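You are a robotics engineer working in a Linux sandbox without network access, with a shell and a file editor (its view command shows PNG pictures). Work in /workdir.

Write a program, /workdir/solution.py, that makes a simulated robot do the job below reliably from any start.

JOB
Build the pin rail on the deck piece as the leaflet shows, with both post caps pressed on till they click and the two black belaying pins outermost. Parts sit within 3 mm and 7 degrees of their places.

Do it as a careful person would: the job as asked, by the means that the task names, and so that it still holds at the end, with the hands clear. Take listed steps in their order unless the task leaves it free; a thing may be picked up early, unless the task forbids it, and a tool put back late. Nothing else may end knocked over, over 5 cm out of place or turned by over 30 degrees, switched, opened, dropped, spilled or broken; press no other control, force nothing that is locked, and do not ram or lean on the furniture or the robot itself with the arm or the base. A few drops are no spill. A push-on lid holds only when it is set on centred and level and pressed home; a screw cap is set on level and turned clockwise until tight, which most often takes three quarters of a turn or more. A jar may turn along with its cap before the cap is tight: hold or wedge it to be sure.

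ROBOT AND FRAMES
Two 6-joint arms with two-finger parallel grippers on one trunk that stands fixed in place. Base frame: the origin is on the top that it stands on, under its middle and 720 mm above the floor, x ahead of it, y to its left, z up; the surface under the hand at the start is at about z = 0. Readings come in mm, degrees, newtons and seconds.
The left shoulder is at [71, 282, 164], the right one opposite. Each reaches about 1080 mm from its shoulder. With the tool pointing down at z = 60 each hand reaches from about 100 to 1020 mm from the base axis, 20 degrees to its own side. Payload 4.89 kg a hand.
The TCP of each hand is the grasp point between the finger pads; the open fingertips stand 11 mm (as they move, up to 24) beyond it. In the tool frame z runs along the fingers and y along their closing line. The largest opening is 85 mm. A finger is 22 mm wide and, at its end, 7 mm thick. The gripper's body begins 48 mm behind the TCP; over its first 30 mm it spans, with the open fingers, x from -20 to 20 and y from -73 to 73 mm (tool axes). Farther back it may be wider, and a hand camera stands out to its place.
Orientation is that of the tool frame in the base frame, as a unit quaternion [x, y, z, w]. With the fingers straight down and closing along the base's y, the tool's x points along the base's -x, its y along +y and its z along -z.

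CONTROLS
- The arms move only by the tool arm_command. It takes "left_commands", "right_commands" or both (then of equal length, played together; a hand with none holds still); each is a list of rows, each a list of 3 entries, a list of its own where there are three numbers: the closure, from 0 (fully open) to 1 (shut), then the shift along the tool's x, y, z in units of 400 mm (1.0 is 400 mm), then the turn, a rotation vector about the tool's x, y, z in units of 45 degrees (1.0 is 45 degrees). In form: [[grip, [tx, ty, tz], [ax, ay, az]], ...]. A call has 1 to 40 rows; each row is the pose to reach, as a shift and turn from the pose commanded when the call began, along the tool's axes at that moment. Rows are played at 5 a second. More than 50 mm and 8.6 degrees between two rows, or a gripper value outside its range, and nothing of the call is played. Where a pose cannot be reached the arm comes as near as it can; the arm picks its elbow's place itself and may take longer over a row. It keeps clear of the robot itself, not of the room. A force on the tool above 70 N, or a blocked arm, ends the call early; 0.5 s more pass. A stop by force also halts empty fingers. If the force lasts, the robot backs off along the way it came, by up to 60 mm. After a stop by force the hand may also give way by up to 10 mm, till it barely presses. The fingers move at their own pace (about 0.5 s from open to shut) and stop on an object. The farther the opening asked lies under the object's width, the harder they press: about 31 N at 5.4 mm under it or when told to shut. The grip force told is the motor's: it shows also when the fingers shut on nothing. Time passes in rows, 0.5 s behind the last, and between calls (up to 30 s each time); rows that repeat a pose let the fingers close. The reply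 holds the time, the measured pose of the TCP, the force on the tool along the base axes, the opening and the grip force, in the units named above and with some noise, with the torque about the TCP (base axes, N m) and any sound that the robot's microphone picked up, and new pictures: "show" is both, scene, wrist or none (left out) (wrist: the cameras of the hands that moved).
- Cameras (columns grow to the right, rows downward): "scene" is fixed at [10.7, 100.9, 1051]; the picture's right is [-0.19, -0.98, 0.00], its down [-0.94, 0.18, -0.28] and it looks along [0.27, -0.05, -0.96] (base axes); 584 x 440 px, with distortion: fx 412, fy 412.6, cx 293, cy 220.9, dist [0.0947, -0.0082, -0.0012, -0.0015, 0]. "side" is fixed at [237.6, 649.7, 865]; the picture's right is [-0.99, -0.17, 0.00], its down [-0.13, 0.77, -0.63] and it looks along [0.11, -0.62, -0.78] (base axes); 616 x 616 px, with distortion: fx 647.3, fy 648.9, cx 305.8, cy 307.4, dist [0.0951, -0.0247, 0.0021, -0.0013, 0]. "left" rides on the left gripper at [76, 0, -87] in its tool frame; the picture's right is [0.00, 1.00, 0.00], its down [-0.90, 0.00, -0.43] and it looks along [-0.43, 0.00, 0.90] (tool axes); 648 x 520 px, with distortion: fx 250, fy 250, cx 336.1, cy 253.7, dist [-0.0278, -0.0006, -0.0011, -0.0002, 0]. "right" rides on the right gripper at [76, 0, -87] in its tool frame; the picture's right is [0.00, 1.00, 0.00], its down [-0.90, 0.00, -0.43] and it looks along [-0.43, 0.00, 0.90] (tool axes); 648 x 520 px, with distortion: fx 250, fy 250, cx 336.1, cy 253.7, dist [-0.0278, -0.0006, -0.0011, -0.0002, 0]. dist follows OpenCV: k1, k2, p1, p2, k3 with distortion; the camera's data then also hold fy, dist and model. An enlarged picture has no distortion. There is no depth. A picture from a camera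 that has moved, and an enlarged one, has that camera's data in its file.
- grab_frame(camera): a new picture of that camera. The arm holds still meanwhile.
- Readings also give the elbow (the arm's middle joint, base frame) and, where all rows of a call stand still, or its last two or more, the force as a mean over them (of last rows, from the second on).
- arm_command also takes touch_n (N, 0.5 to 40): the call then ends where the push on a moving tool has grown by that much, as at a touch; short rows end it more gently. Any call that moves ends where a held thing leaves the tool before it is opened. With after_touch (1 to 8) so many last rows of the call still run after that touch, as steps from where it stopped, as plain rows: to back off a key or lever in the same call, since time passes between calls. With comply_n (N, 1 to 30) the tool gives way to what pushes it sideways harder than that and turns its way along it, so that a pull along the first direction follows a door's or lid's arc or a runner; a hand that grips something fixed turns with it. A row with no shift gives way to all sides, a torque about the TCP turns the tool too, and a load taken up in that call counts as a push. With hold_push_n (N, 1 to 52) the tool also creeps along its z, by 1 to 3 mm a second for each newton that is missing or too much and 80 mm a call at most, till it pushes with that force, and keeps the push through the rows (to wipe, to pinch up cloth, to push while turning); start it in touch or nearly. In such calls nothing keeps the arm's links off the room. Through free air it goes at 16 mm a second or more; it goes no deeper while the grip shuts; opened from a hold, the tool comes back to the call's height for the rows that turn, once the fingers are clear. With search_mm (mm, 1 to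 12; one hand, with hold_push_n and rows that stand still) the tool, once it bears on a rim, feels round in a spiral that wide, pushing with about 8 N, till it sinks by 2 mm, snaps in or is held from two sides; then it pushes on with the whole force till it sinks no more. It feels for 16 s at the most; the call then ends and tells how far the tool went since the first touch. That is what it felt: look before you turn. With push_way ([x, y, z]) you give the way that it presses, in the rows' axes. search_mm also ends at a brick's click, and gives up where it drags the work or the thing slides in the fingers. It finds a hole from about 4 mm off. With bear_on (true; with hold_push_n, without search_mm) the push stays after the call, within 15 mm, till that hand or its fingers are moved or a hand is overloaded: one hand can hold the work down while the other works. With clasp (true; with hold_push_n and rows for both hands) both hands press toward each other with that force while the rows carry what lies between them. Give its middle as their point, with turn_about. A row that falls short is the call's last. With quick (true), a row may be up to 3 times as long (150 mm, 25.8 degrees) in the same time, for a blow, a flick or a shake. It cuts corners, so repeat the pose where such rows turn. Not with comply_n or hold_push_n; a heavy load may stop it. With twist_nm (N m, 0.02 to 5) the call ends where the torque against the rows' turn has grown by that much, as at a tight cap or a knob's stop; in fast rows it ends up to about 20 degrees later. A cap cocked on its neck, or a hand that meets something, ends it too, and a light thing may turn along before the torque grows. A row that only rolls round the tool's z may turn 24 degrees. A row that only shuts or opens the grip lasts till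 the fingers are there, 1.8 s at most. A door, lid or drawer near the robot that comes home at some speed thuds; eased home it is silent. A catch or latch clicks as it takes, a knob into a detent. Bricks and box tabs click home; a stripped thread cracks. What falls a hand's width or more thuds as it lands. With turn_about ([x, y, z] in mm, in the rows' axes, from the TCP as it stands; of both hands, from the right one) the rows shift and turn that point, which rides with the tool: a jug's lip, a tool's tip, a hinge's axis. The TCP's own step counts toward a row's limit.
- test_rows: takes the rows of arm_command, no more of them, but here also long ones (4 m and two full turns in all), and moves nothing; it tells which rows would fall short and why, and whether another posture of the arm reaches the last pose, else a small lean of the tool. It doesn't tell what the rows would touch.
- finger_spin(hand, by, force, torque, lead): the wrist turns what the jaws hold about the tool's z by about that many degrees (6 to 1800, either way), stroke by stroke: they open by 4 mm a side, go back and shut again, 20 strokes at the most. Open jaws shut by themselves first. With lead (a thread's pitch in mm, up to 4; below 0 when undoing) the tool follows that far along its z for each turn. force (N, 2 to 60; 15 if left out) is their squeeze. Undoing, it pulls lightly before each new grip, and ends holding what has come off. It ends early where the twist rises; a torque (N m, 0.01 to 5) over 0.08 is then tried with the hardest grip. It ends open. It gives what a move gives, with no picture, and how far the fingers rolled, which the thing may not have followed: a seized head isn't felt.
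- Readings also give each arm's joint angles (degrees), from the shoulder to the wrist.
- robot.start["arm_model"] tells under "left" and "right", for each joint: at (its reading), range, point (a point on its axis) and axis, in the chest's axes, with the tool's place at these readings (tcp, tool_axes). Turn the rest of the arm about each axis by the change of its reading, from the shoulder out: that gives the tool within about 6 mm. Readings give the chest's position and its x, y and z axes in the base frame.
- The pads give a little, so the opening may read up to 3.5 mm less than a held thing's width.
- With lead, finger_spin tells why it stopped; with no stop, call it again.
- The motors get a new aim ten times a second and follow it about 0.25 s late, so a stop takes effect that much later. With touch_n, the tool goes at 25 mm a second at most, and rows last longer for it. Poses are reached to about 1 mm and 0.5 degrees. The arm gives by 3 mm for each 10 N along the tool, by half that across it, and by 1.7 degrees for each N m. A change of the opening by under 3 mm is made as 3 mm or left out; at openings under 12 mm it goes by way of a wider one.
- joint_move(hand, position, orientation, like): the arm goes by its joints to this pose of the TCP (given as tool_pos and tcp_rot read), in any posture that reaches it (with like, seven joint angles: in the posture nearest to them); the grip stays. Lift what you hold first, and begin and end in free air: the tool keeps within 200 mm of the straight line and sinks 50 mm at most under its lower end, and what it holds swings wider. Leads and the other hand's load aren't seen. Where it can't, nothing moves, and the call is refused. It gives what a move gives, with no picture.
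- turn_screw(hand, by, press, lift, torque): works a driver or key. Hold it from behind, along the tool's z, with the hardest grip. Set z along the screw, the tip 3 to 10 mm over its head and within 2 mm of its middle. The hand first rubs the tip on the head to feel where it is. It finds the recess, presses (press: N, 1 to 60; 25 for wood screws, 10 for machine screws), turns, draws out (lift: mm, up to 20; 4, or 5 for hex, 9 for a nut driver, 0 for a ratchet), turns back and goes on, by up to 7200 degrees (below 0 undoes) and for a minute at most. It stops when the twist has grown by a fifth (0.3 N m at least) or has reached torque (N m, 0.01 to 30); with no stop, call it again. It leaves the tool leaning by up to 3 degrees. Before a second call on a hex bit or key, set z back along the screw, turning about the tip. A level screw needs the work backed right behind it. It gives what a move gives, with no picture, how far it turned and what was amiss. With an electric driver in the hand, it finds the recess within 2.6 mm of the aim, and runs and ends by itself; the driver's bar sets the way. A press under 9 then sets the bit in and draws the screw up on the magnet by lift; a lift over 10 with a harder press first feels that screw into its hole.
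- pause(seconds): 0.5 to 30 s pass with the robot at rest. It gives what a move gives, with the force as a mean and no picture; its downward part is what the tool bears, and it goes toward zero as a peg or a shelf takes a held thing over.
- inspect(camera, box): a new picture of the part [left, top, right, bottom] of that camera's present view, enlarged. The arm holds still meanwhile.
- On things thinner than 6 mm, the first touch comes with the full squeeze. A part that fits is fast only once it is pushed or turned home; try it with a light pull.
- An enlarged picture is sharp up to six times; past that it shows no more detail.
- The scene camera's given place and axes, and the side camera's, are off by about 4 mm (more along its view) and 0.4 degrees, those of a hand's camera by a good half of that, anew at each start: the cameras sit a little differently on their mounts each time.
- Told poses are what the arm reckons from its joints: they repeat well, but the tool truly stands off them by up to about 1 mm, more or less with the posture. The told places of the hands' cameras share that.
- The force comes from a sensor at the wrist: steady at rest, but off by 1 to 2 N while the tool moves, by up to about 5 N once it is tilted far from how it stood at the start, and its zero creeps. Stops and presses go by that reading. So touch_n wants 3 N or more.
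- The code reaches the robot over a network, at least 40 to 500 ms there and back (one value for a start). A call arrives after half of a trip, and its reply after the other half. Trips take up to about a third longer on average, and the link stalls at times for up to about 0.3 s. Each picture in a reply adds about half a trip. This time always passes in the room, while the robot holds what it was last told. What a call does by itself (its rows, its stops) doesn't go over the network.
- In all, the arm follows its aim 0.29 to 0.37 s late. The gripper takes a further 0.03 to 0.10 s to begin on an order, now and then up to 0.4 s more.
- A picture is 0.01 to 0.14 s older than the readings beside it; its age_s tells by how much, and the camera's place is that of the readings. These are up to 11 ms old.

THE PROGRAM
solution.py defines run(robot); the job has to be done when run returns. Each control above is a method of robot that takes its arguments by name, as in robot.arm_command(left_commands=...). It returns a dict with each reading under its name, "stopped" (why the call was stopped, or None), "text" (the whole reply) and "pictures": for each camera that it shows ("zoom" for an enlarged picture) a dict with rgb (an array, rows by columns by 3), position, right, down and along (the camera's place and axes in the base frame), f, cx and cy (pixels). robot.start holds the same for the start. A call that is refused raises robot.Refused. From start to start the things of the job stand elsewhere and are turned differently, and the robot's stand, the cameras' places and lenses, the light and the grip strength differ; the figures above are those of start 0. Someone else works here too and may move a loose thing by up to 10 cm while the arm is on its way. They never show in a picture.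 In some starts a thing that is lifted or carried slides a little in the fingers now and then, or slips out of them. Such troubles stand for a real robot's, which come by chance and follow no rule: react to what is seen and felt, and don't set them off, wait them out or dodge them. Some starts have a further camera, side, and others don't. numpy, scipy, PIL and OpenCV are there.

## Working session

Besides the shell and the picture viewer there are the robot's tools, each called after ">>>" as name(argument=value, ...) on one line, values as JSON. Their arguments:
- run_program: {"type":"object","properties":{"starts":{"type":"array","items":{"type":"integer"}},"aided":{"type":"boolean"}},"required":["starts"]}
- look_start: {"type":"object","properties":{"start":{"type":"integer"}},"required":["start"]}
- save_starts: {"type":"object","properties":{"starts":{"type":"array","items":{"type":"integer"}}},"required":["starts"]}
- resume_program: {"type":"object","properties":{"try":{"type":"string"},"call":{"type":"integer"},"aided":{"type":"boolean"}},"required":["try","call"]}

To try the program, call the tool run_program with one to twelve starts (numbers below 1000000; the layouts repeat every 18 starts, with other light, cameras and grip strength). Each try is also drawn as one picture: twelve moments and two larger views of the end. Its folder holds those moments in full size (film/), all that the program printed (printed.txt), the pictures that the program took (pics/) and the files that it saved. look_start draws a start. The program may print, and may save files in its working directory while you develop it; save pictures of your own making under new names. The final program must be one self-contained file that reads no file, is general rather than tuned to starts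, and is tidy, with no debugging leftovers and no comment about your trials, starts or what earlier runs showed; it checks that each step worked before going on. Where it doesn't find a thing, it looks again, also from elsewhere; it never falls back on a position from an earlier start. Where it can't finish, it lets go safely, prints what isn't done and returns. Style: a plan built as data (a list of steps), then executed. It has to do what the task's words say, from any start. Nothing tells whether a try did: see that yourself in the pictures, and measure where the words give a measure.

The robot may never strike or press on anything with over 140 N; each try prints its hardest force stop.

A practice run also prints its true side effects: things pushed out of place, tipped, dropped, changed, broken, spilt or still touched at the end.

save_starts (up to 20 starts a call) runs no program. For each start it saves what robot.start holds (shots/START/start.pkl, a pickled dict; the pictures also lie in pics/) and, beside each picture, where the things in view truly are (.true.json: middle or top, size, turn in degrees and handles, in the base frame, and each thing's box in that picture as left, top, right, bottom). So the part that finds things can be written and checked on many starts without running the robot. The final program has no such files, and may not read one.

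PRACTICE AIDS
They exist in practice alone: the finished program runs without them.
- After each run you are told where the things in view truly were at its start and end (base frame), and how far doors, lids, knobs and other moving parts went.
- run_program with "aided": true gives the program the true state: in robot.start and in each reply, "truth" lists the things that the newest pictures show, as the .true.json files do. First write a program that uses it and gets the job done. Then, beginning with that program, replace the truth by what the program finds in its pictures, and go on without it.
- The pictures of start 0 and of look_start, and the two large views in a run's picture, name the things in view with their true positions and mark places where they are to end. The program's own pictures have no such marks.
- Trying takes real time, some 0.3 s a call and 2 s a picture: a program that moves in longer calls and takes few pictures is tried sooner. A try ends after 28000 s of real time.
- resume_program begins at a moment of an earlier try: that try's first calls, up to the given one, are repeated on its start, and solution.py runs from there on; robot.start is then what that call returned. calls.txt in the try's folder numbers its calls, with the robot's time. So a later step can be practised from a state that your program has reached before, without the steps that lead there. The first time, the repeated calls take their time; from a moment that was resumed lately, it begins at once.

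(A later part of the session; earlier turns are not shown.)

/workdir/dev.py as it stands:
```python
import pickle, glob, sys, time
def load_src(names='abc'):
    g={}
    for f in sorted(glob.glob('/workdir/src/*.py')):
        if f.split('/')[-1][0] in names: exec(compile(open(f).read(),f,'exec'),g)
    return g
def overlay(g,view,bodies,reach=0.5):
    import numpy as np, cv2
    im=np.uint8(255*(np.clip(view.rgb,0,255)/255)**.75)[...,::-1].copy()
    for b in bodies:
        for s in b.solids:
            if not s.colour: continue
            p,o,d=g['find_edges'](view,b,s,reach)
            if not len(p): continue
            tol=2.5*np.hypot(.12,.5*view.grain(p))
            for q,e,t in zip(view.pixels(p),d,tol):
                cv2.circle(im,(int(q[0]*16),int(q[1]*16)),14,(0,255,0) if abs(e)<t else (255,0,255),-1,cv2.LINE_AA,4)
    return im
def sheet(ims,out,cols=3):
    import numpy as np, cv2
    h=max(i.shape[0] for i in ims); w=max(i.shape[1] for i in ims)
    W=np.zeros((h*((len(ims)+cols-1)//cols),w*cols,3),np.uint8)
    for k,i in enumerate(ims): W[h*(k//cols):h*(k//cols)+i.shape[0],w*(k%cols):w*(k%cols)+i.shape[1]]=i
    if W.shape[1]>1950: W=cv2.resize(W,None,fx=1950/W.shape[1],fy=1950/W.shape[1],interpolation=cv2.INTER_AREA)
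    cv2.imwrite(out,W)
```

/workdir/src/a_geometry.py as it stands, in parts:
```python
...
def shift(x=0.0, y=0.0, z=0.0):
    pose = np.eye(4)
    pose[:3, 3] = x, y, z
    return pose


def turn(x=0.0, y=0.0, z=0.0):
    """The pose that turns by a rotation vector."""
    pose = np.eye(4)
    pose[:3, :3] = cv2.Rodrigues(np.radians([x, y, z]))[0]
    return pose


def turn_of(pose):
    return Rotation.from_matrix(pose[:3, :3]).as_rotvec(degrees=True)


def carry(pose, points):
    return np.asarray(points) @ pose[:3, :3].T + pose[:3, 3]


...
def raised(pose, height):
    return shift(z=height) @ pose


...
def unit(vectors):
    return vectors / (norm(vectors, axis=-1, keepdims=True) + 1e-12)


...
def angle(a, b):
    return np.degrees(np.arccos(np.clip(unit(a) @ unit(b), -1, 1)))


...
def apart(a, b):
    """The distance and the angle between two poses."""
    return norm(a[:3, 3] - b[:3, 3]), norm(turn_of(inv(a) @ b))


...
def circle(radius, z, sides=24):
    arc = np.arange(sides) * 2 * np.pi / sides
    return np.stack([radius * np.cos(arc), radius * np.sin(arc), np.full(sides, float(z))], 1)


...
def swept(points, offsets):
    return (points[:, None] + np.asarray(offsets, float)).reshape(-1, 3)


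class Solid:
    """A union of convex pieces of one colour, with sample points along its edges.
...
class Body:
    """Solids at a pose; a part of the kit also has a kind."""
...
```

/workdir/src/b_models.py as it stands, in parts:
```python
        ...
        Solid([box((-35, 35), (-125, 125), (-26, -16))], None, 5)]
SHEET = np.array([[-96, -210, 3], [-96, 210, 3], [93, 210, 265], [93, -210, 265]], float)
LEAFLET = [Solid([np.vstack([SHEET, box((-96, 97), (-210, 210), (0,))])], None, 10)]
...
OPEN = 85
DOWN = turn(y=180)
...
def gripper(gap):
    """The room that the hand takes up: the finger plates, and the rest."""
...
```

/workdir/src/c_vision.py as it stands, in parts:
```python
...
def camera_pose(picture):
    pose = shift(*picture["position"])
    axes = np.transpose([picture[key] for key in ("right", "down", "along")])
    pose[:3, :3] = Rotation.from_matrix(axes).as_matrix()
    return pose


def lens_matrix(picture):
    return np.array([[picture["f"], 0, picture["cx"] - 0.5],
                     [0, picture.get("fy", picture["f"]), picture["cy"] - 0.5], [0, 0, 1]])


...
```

View /workdir/tmp/m1.png

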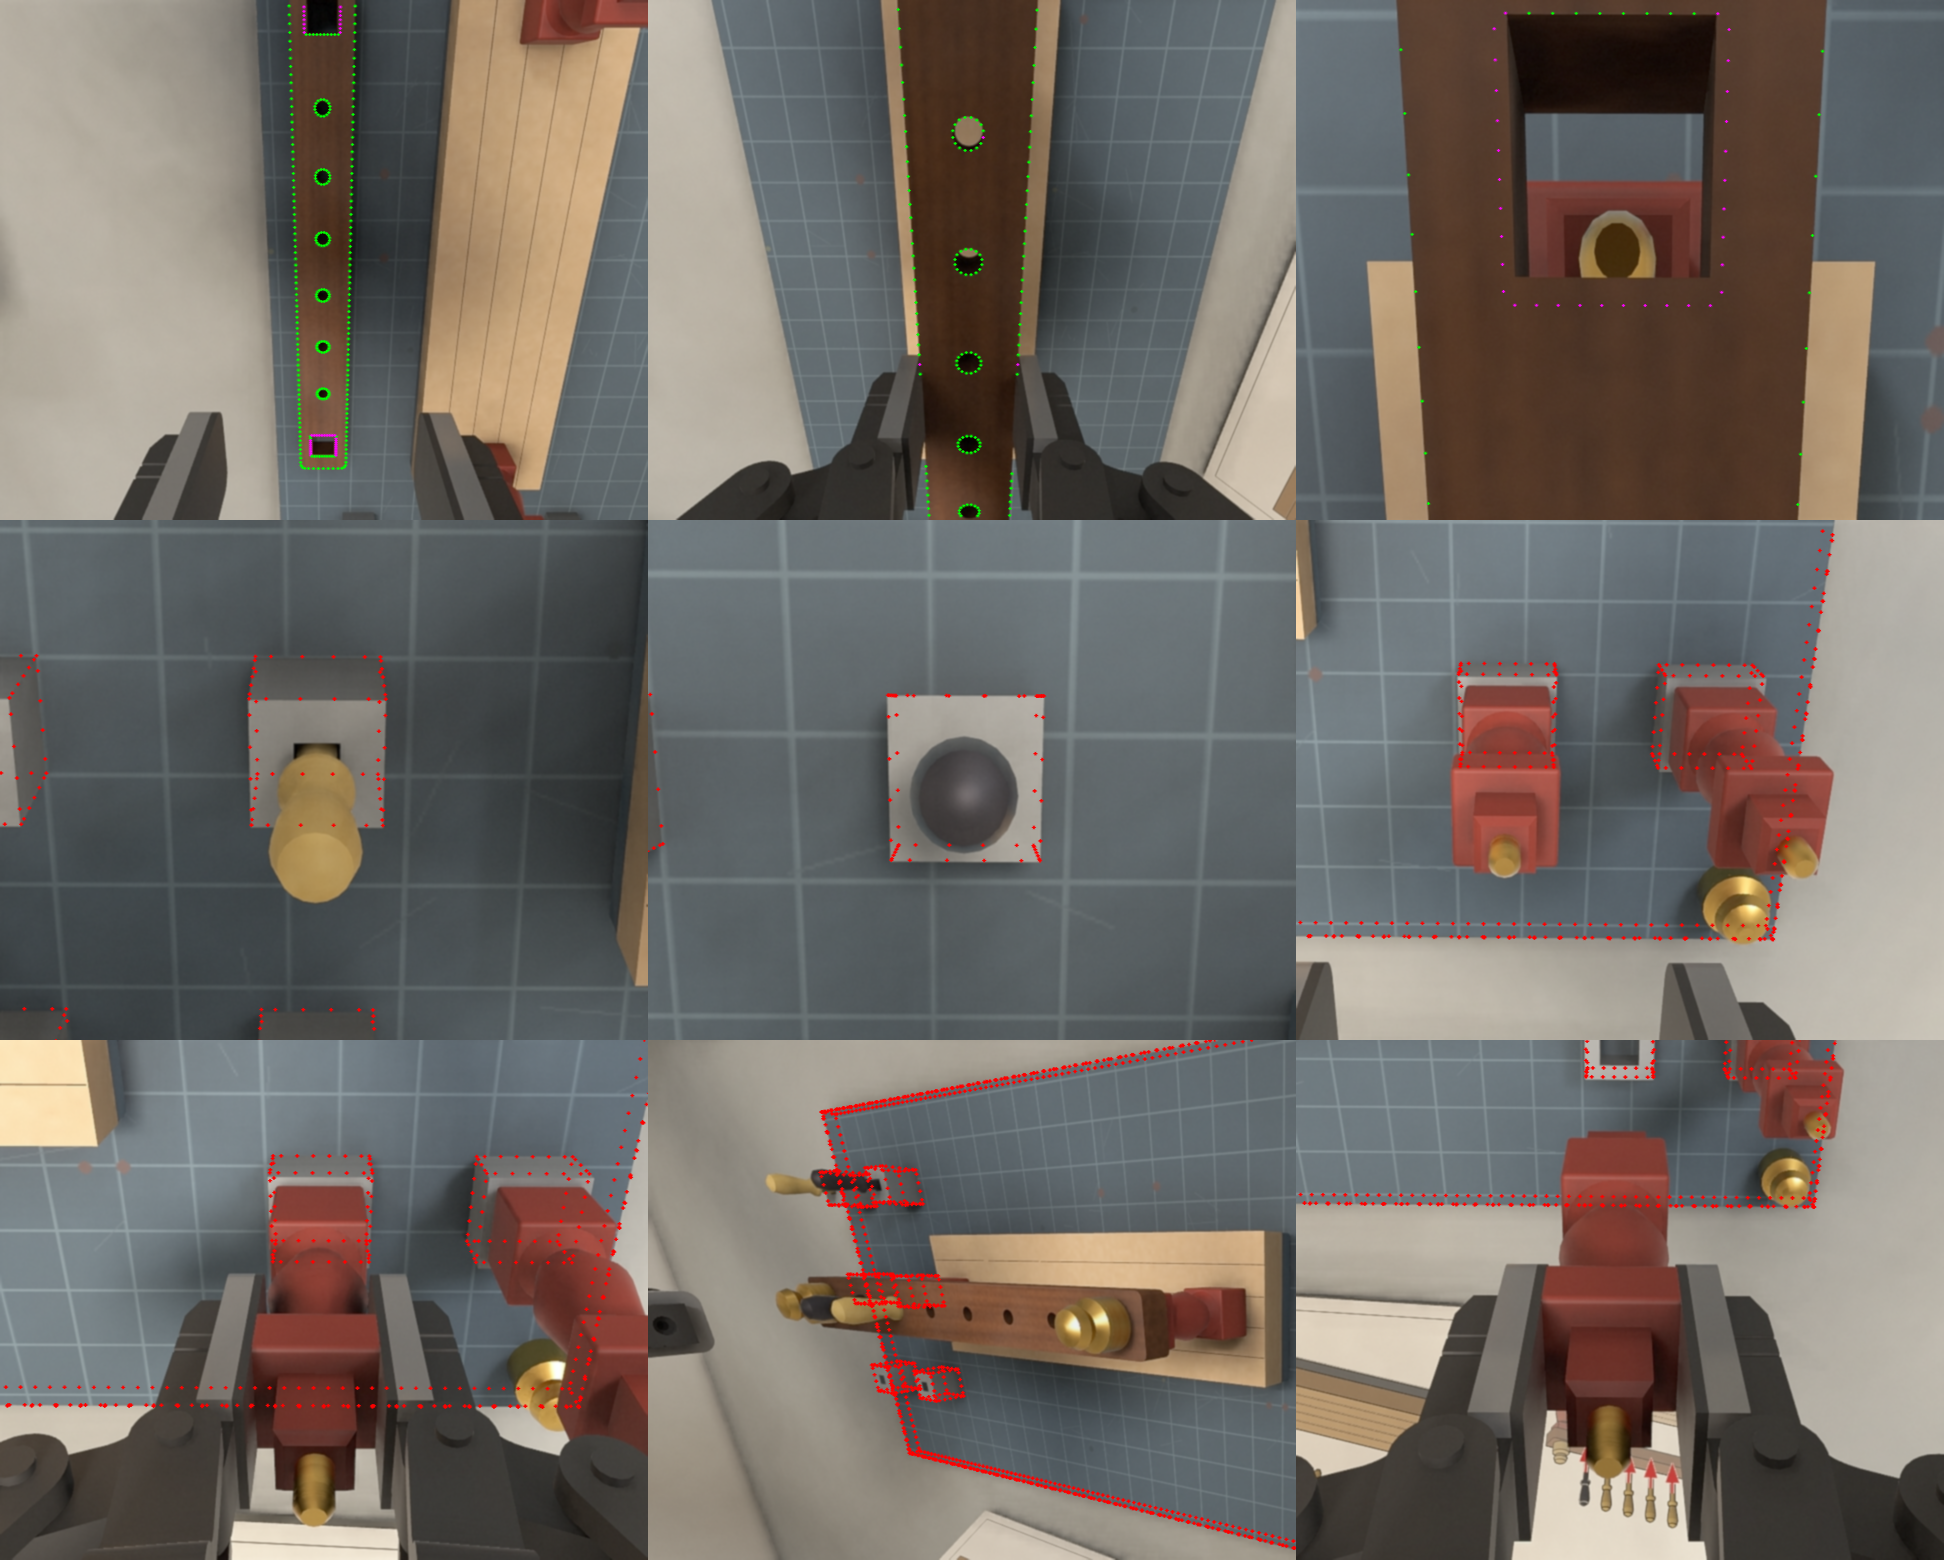

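```bash
cd /workdir && sed -i "s/bc=np.array(tr\['deck piece'\]\['centre'\]\[:2\])+(10,0)/bc=np.array(tr['bitt post']['centre'][:2])-(50,230)/" tmp/t_scene.py && sed -i "s#tmp/m1.png#tmp/leaf.png#" tmp/t_scene.py && python3 tmp/t_scene.py | tail -6
```

```text
12 (520, 648, 3) 250.0 [290. -50.] 0.93 0.58 [-3.1 -4.3] [0.] leaf 0.080 [-5.  2.] [0.] [420.0, 193.0, 265.0] 1.2s
13 (520, 648, 3) 250.0 [290.  50.] 0.77 0.52 [-0.6  3.1] [0.1] leaf 0.089 [-36.   2.] [-1.] [420.0, 193.0, 265.0] 1.2s
14 (520, 648, 3) 250.0 [340. 100.] 0.97 0.56 [-0.2  2.5] [-0.2] leaf 0.083 [-2.  0.] [-0.5] [420.0, 193.0, 265.0] 1.2s
15 (520, 648, 3) 250.0 [290.  50.] 0.93 0.62 [  2.4 -10.6] [-0.] leaf 0.088 [-31.   1.] [1.5] [420.0, 193.0, 265.0] 1.2s
16 (520, 648, 3) 250.0 [290.  50.] 0.78 0.63 [-5.5  6. ] [-0.1] leaf 0.080 [-3.  3.] [-0.5] [420.0, 193.0, 265.0] 1.2s
17 (520, 648, 3) 250.0 [240.  50.] 0.95 0.58 [2.4 0.4] [-0.] leaf 0.099 [-41.   1.] [0.5] [420.0, 193.0, 265.0] 1.2s
```

View /workdir/tmp/leaf.png

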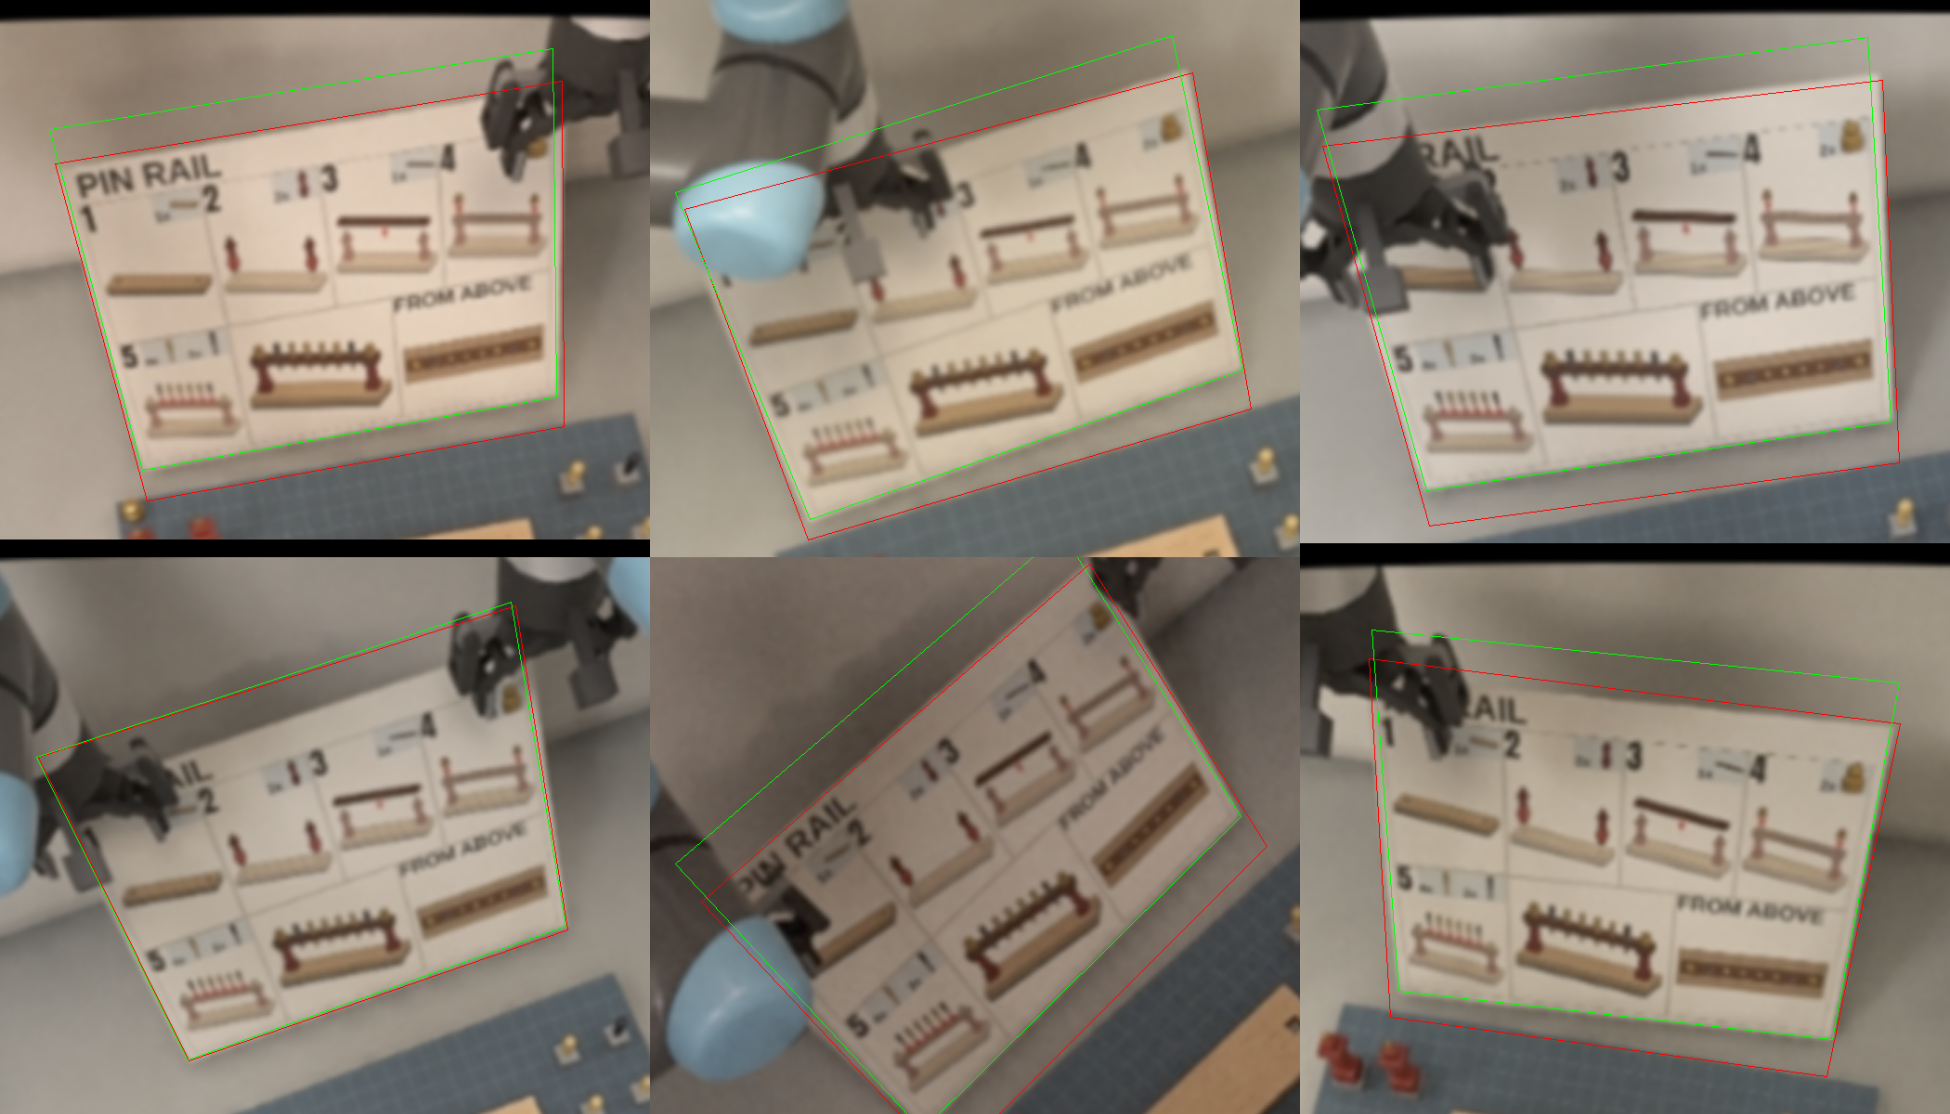

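```bash
cd /workdir && sed -i 's/\[93, 210, 265\], \[93, -210, 265\]/[56, 210, 265], [56, -210, 265]/' src/b_models.py && python3 tmp/t_scene.py | cut -d']' -f1-5 | cut -c22-
cat > src/d_arm.py <<'EOF'
# ---------------------------------------------------------------- the arms


class Trouble(Exception):
    """A move or a check did not go as planned."""


def line(start, goal, pace=40.0):
    """The poses of the rows that lead straight to a goal, at most pace mm apart."""
    way, twist = goal[:3, 3] - start[:3, 3], turn_of(inv(start) @ goal)
    count = int(max(norm(way), norm(twist) / 0.15) / pace) + 1
    return [shift(*way * share) @ start @ turn(*twist * share)
            for share in np.arange(1, count + 1) / count]


class Arm:
    """An arm with its hand and its camera, and what it holds."""

    def __init__(self, robot, name):
        self.robot, self.name = robot, name
        self.read(robot.start)
        self.opening = OPEN
        self.load = self.hold = None
        self.sounds = []
        model = robot.start["arm_model"][name]
        chest = shift(*robot.start["chest position"])
        chest[:3, :3] = np.transpose(robot.start["chest axes"])
        self.pivots = carry(chest, model["point"])
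        self.axes = unit(np.array(model["axis"])) @ chest[:3, :3].T
        self.limits = np.transpose(model["range"])
        self.first_joints, self.first_pose = np.array(model["at"]), self.pose
        self.frame = robot.start["pictures"][name]
        self.camera = inv(self.pose) @ camera_pose(self.frame)
        self.mount, self.palette = np.eye(4), None

    def read(self, reply):
        self.pose = shift(*reply[f"{self.name}_tool_pos"])
        self.pose[:3, :3] = Rotation.from_quat(reply[f"{self.name}_tcp_rot"]).as_matrix()
        self.gap = reply[f"{self.name}_finger_gap"]
        self.joints = np.array(reply[f"{self.name}_joint angles"])

    def forward(self, joints):
        """The tool's pose, and a point and the axis of each joint."""
        pose, pivots, axes = np.eye(4), [], []
        for pivot, axis, change in zip(self.pivots, self.axes, joints - self.first_joints):
            pivots.append(carry(pose, pivot))
            axes.append(pose[:3, :3] @ axis)
            pose = pose @ shift(*pivot) @ turn(*axis * change) @ shift(*-pivot)
        return pose @ self.first_pose, np.array(pivots), np.array(axes)

    def solve(self, pose):
        """The joint angles that reach a pose with the elbow up, or None."""
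        joints = self.first_joints.copy()
        for _ in range(30):
            tool, pivots, axes = self.forward(joints)
            error = np.r_[(pose[:3, 3] - tool[:3, 3]) / 8, turn_of(pose @ inv(tool))]
            if norm(error) < 0.01:
                joints[6] = (joints[6] + 180) % 360 - 180
                inside = (joints >= 0.98 * self.limits[0]) & (joints <= 0.98 * self.limits[1])
                return joints if inside.all() and joints[3] > 20 and 25 < joints[5] < 155 else None
            rates = np.hstack([np.radians(np.cross(axes, tool[:3, 3] - pivots)) / 8, axes])
            step = rates @ np.linalg.solve(rates.T @ rates + 1e-3 * np.eye(6), error)
            joints += step * min(1, 25 / abs(step[:6]).max())
        return None

    def bones(self, joints):
        """The corners of the line along the links, from the foot to the flange."""
        tool, pivots, _ = self.forward(joints)
        across = unit(pivots[1] - pivots[0])
        elbow = pivots[3] + across * dot(pivots[1] - pivots[3], across)
        return np.array([pivots[0] * (1, 1, 0), *pivots[:2], elbow, *pivots[3:],
                         carry(tool, (0, 0, -190))])

    def links(self, joints):
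        """The middles of balls that cover the links; the first eight stay over the foot."""
        bones = self.bones(joints)
        return np.concatenate(np.linspace(bones[:-1], bones[1:], 8, axis=1))

    def bodies(self):
        """The links and the hand as things that block a camera's sight."""
        bones = self.bones(self.joints)
        ball = np.vstack([circle(40, z, 6) for z in (-40, 40)] + [circle(58, 0, 6)])
        links = Solid([swept(ball, pair) for pair in zip(bones, bones[1:])], None, 500)
        return [Body([links]), Body(gripper(max(round(self.gap) - 2, 0)), self.pose)]

    def strain(self, pose):
        """How awkward a pose is: leant, turned, or too near or far."""
        return (angle(pose[:3, 2], -UP) / 15 + angle(pose[:3, 1], DOWN[:3, 1]) / 120
                + abs(norm(pose[:2, 3] - self.pivots[0, :2]) - 520) / 300)

    def rows(self, poses):
        steps = [inv(self.pose) @ pose for pose in poses]
        return {f"{self.name}_commands": [
            [1 - self.opening / OPEN, (step[:3, 3] / 400).tolist(), (turn_of(step) / 45).tolist()]
            for step in steps]}

    def sweep(self, start, goal, pace=40.0):
        """The poses of the rows that turn the joints evenly from one pose to another, or None."""
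        ends = self.solve(start), self.solve(goal)
        if ends[0] is None or ends[1] is None:
            return None
        poses = [self.forward(joints)[0] for joints in np.linspace(*ends, 9)]
        longest = max(max(np.divide(apart(a, b), (1, 0.15))) for a, b in zip(poses, poses[1:]))
        return [self.forward(joints)[0] for joints in np.linspace(*ends, int(8 * longest / pace) + 2)]

    def reaches(self, *poses):
        """Whether the robot says that it can come down on these poses in turn."""
        start, goal = (raised(pose, max(0, 220 - pose[2, 3])) for pose in (self.pose, poses[0]))
        way = self.sweep(start, goal, 150.0)
        return bool(way) and "fall short" not in self.robot.test_rows(
            **self.rows(way + list(poses)))["text"]

    def play(self, poses, **options):
        """Moves through poses; a move that isn't meant to touch anything has to arrive."""
        for first in range(0, len(poses), 26):
            piece = poses[first:first + 26]
            reply = self.robot.arm_command(**self.rows(piece), **options)
            self.read(reply)
            self.sounds += [row for row in reply["text"].splitlines() if row.startswith("heard")]
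            if self.load:
                self.load.pose = self.pose @ self.hold
                if self.gap < 2.5 or "left the" in (reply["stopped"] or ""):
                    raise Trouble(f"the {self.load.kind.name} slipped out of the fingers")
            if options and reply["stopped"]:
                return
            if not options and (reply["stopped"] or apart(self.pose, piece[-1])[0] > 25):
                raise Trouble(f"the {self.name} arm did not arrive ({reply['stopped']})")

    def move(self, goal, pace=40.0, **options):
        self.play(line(self.pose, goal, pace) + [goal], **options)

    def settle(self, goal, points):
        """Moves until points that ride with the hand are within 0.3 mm of their goals."""
        points = carry(inv(self.pose), points)
        for _ in range(3):
            self.play(line(self.pose, goal, 10) + [goal] * 3)
            if abs(carry(self.pose, points) - carry(goal, points))[:, :2].max() < 0.3:
                return

    def grip(self, opening):
        self.opening = opening
        self.play([self.pose] * 3)

    def picture(self, points):
        """An enlarged picture that takes in these points."""
        seen = carry(inv(self.pose @ self.camera @ self.mount), points)
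        rays = np.clip(seen / np.maximum(seen[:, 2:], 1), (-2, -2, 1), (2, 2, 1))
        pixels = cv2.projectPoints(rays, np.zeros(3), np.zeros(3), lens_matrix(self.frame),
                                   np.asarray(self.frame.get("dist", np.zeros(5)), float))[0][:, 0]
        size = np.array(self.frame["rgb"].shape[1::-1])
        low, high = np.clip([pixels.min(0), pixels.max(0)], 0, size)
        half = size * np.clip(((high - low) / size).max(), 1 / 6, 0.9) / 2
        middle = np.clip((low + high) / 2, half, size - half)
        window = np.r_[middle - half, middle + half].astype(int).tolist()
        picture = self.robot.inspect(camera=self.name, box=window)["pictures"]["zoom"]
        self.pose = camera_pose(picture) @ inv(self.camera)
        return picture


EOF
grep -h -i "heard" runs/004_start11/printed.txt | head; grep -h "TEST" runs/005_start14/printed.txt | cut -c1-420
```

```text
 [340.   0.] 0.97 0.62 [0.8 2.1] [-0.2] leaf 0.111 [-1.  0.] [0.
 [340. -50.] 0.83 0.60 [ 2.3 10.9] [0.4] leaf 0.102 [3. 1.] [0.
 [340. -50.] 0.85 0.59 [7.8 3. ] [0.3] leaf 0.106 [1. 0.] [0.5
 [240.   0.] 0.99 0.58 [ 2.6 -1.8] [-0.2] leaf 0.107 [-3. -1.] [1.
 [340.   0.] 0.79 0.54 [-0.4  2.7] [-0.1] leaf 0.102 [-1.  2.] [0.
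 [340. -50.] 0.78 0.64 [-5.4  1.4] [0.3] leaf 0.108 [-1. -2.] [0.
 [340.   0.] 0.93 0.51 [-10.4   2.8] [-0.1] leaf 0.110 [-1. -4.] [1.
 [340. 100.] 0.97 0.60 [-7.9  2.5] [0.2] leaf 0.117 [-4. -1.] [0.
 [340.   0.] 0.95 0.58 [-3. -4.] [-0.2] leaf 0.113 [ 0. -3.] [-0.5
 [340.   0.] 0.98 0.44 [-0.6 -1.2] [-0.2] leaf 0.109 [0. 1.] [0.5
0 [340. 100.] 0.82 0.43 [17.4 -3.3] [-0.2] leaf 0.111 [4. 3.] [0.
0 [340.   0.] 0.99 0.58 [-2.1  4.6] [-0.2] leaf 0.105 [-0. -2.] [-0.5
0 [290. -50.] 0.93 0.58 [-3.1 -4.3] [0.] leaf 0.112 [-1.  2.] [0.
0 [290.  50.] 0.77 0.52 [-0.6  3.1] [0.1] leaf 0.120 [ 0. -2.] [0.5
0 [340. 100.] 0.97 0.56 [-0.2  2.5] [-0.2] leaf 0.103 [2. 0.] [-0.5
0 [290.  50.] 0.93 0.62 [  2.4 -10.6] [-0.] leaf 0.108 [-3.  1.] [0.
0 [290.  50.] 0.78 0.63 [-5.5  6. ] [-0.1] leaf 0.115 [-3. -1.] [-0.5
0 [240.  50.] 0.95 0.58 [2.4 0.4] [-0.] leaf 0.111 [3. 1.] [0.5
heard: snap
TEST left [330, 0, 200] 0.2 {'stopped': None, 'text': 'every row is in reach', 'every row is in reach': ''}
TEST left [101, 43, 30] 0.19 {'stopped': None, 'text': 'every row is in reach', 'every row is in reach': ''}
TEST left [30, 0, 30] 0.26 {'stopped': None, 'text': "left hand would fall short: row 1, 2 (row 1: the arm would meet the robot's body; short by 8.0 mm and 2.0 degrees; no clear posture reaches the last pose from here)", 'left hand would fall short': "row 1, 2 (row 1: the arm would meet the robot's body; short by 8.0 mm and 2.0 degrees; no clear posture reaches the last pose from here)"}
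TEST left [201, 334, 30] 0.38 {'stopped': None, 'text': "left hand would fall short: row 2 (row 2: the arm would meet the robot's body; short by 125.0 mm and 0.0 degrees; no clear posture reaches the last pose from here; it does with the tool turned by [13.0, 8.0, 0.0] degrees about the base axes)", 'left hand would fall short': "row 2 (row 2: the arm would meet the robot's body; short by 125.0 mm and 0.0 degrees; no
TEST left [246, 322, 30] 0.23 {'stopped': None, 'text': "left hand would fall short: row 2 (row 2: the arm would meet the robot's body; short by 35.0 mm and 0.0 degrees; no clear posture reaches the last pose from here; it does with the tool turned by [13.0, 8.0, 0.0] degrees about the base axes)", 'left hand would fall short': "row 2 (row 2: the arm would meet the robot's body; short by 35.0 mm and 0.0 degrees; no c
TEST left [116, 216, 35] 0.21 {'stopped': None, 'text': "left hand would fall short: row 2 (row 2: the arm would meet the robot's body; short by 30.0 mm and 0.0 degrees; no clear posture reaches the last pose from here; it does with the tool turned by [0.0, -15.0, 0.0] degrees about the base axes)", 'left hand would fall short': "row 2 (row 2: the arm would meet the robot's body; short by 30.0 mm and 0.0 degrees; no 
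TEST right [201, 334, 30] 0.26 {'stopped': None, 'text': 'right hand would fall short: row 2, 3 (row 2: the arm would meet the other arm; short by 100.0 mm and 0.0 degrees; no clear posture reaches the last pose from here; it does with the tool turned by [-11.0, 11.0, 0.0] degrees about the base axes)', 'right hand would fall short': 'row 2, 3 (row 2: the arm would meet the other arm; short by 100.0 mm and 0.0 degree
TEST left [400, -300, 330] 0.21 {'stopped': None, 'text': 'left hand would fall short: row 1 (row 1: the arm would meet the other arm; short by 53.0 mm and 0.0 degrees; no clear posture reaches the last pose from here; it does with the tool turned by [-15.0, 0.0, 0.0] degrees about the base axes)', 'left hand would fall short': 'row 1 (row 1: the arm would meet the other arm; short by 53.0 mm and 0.0 degrees; no clea
```

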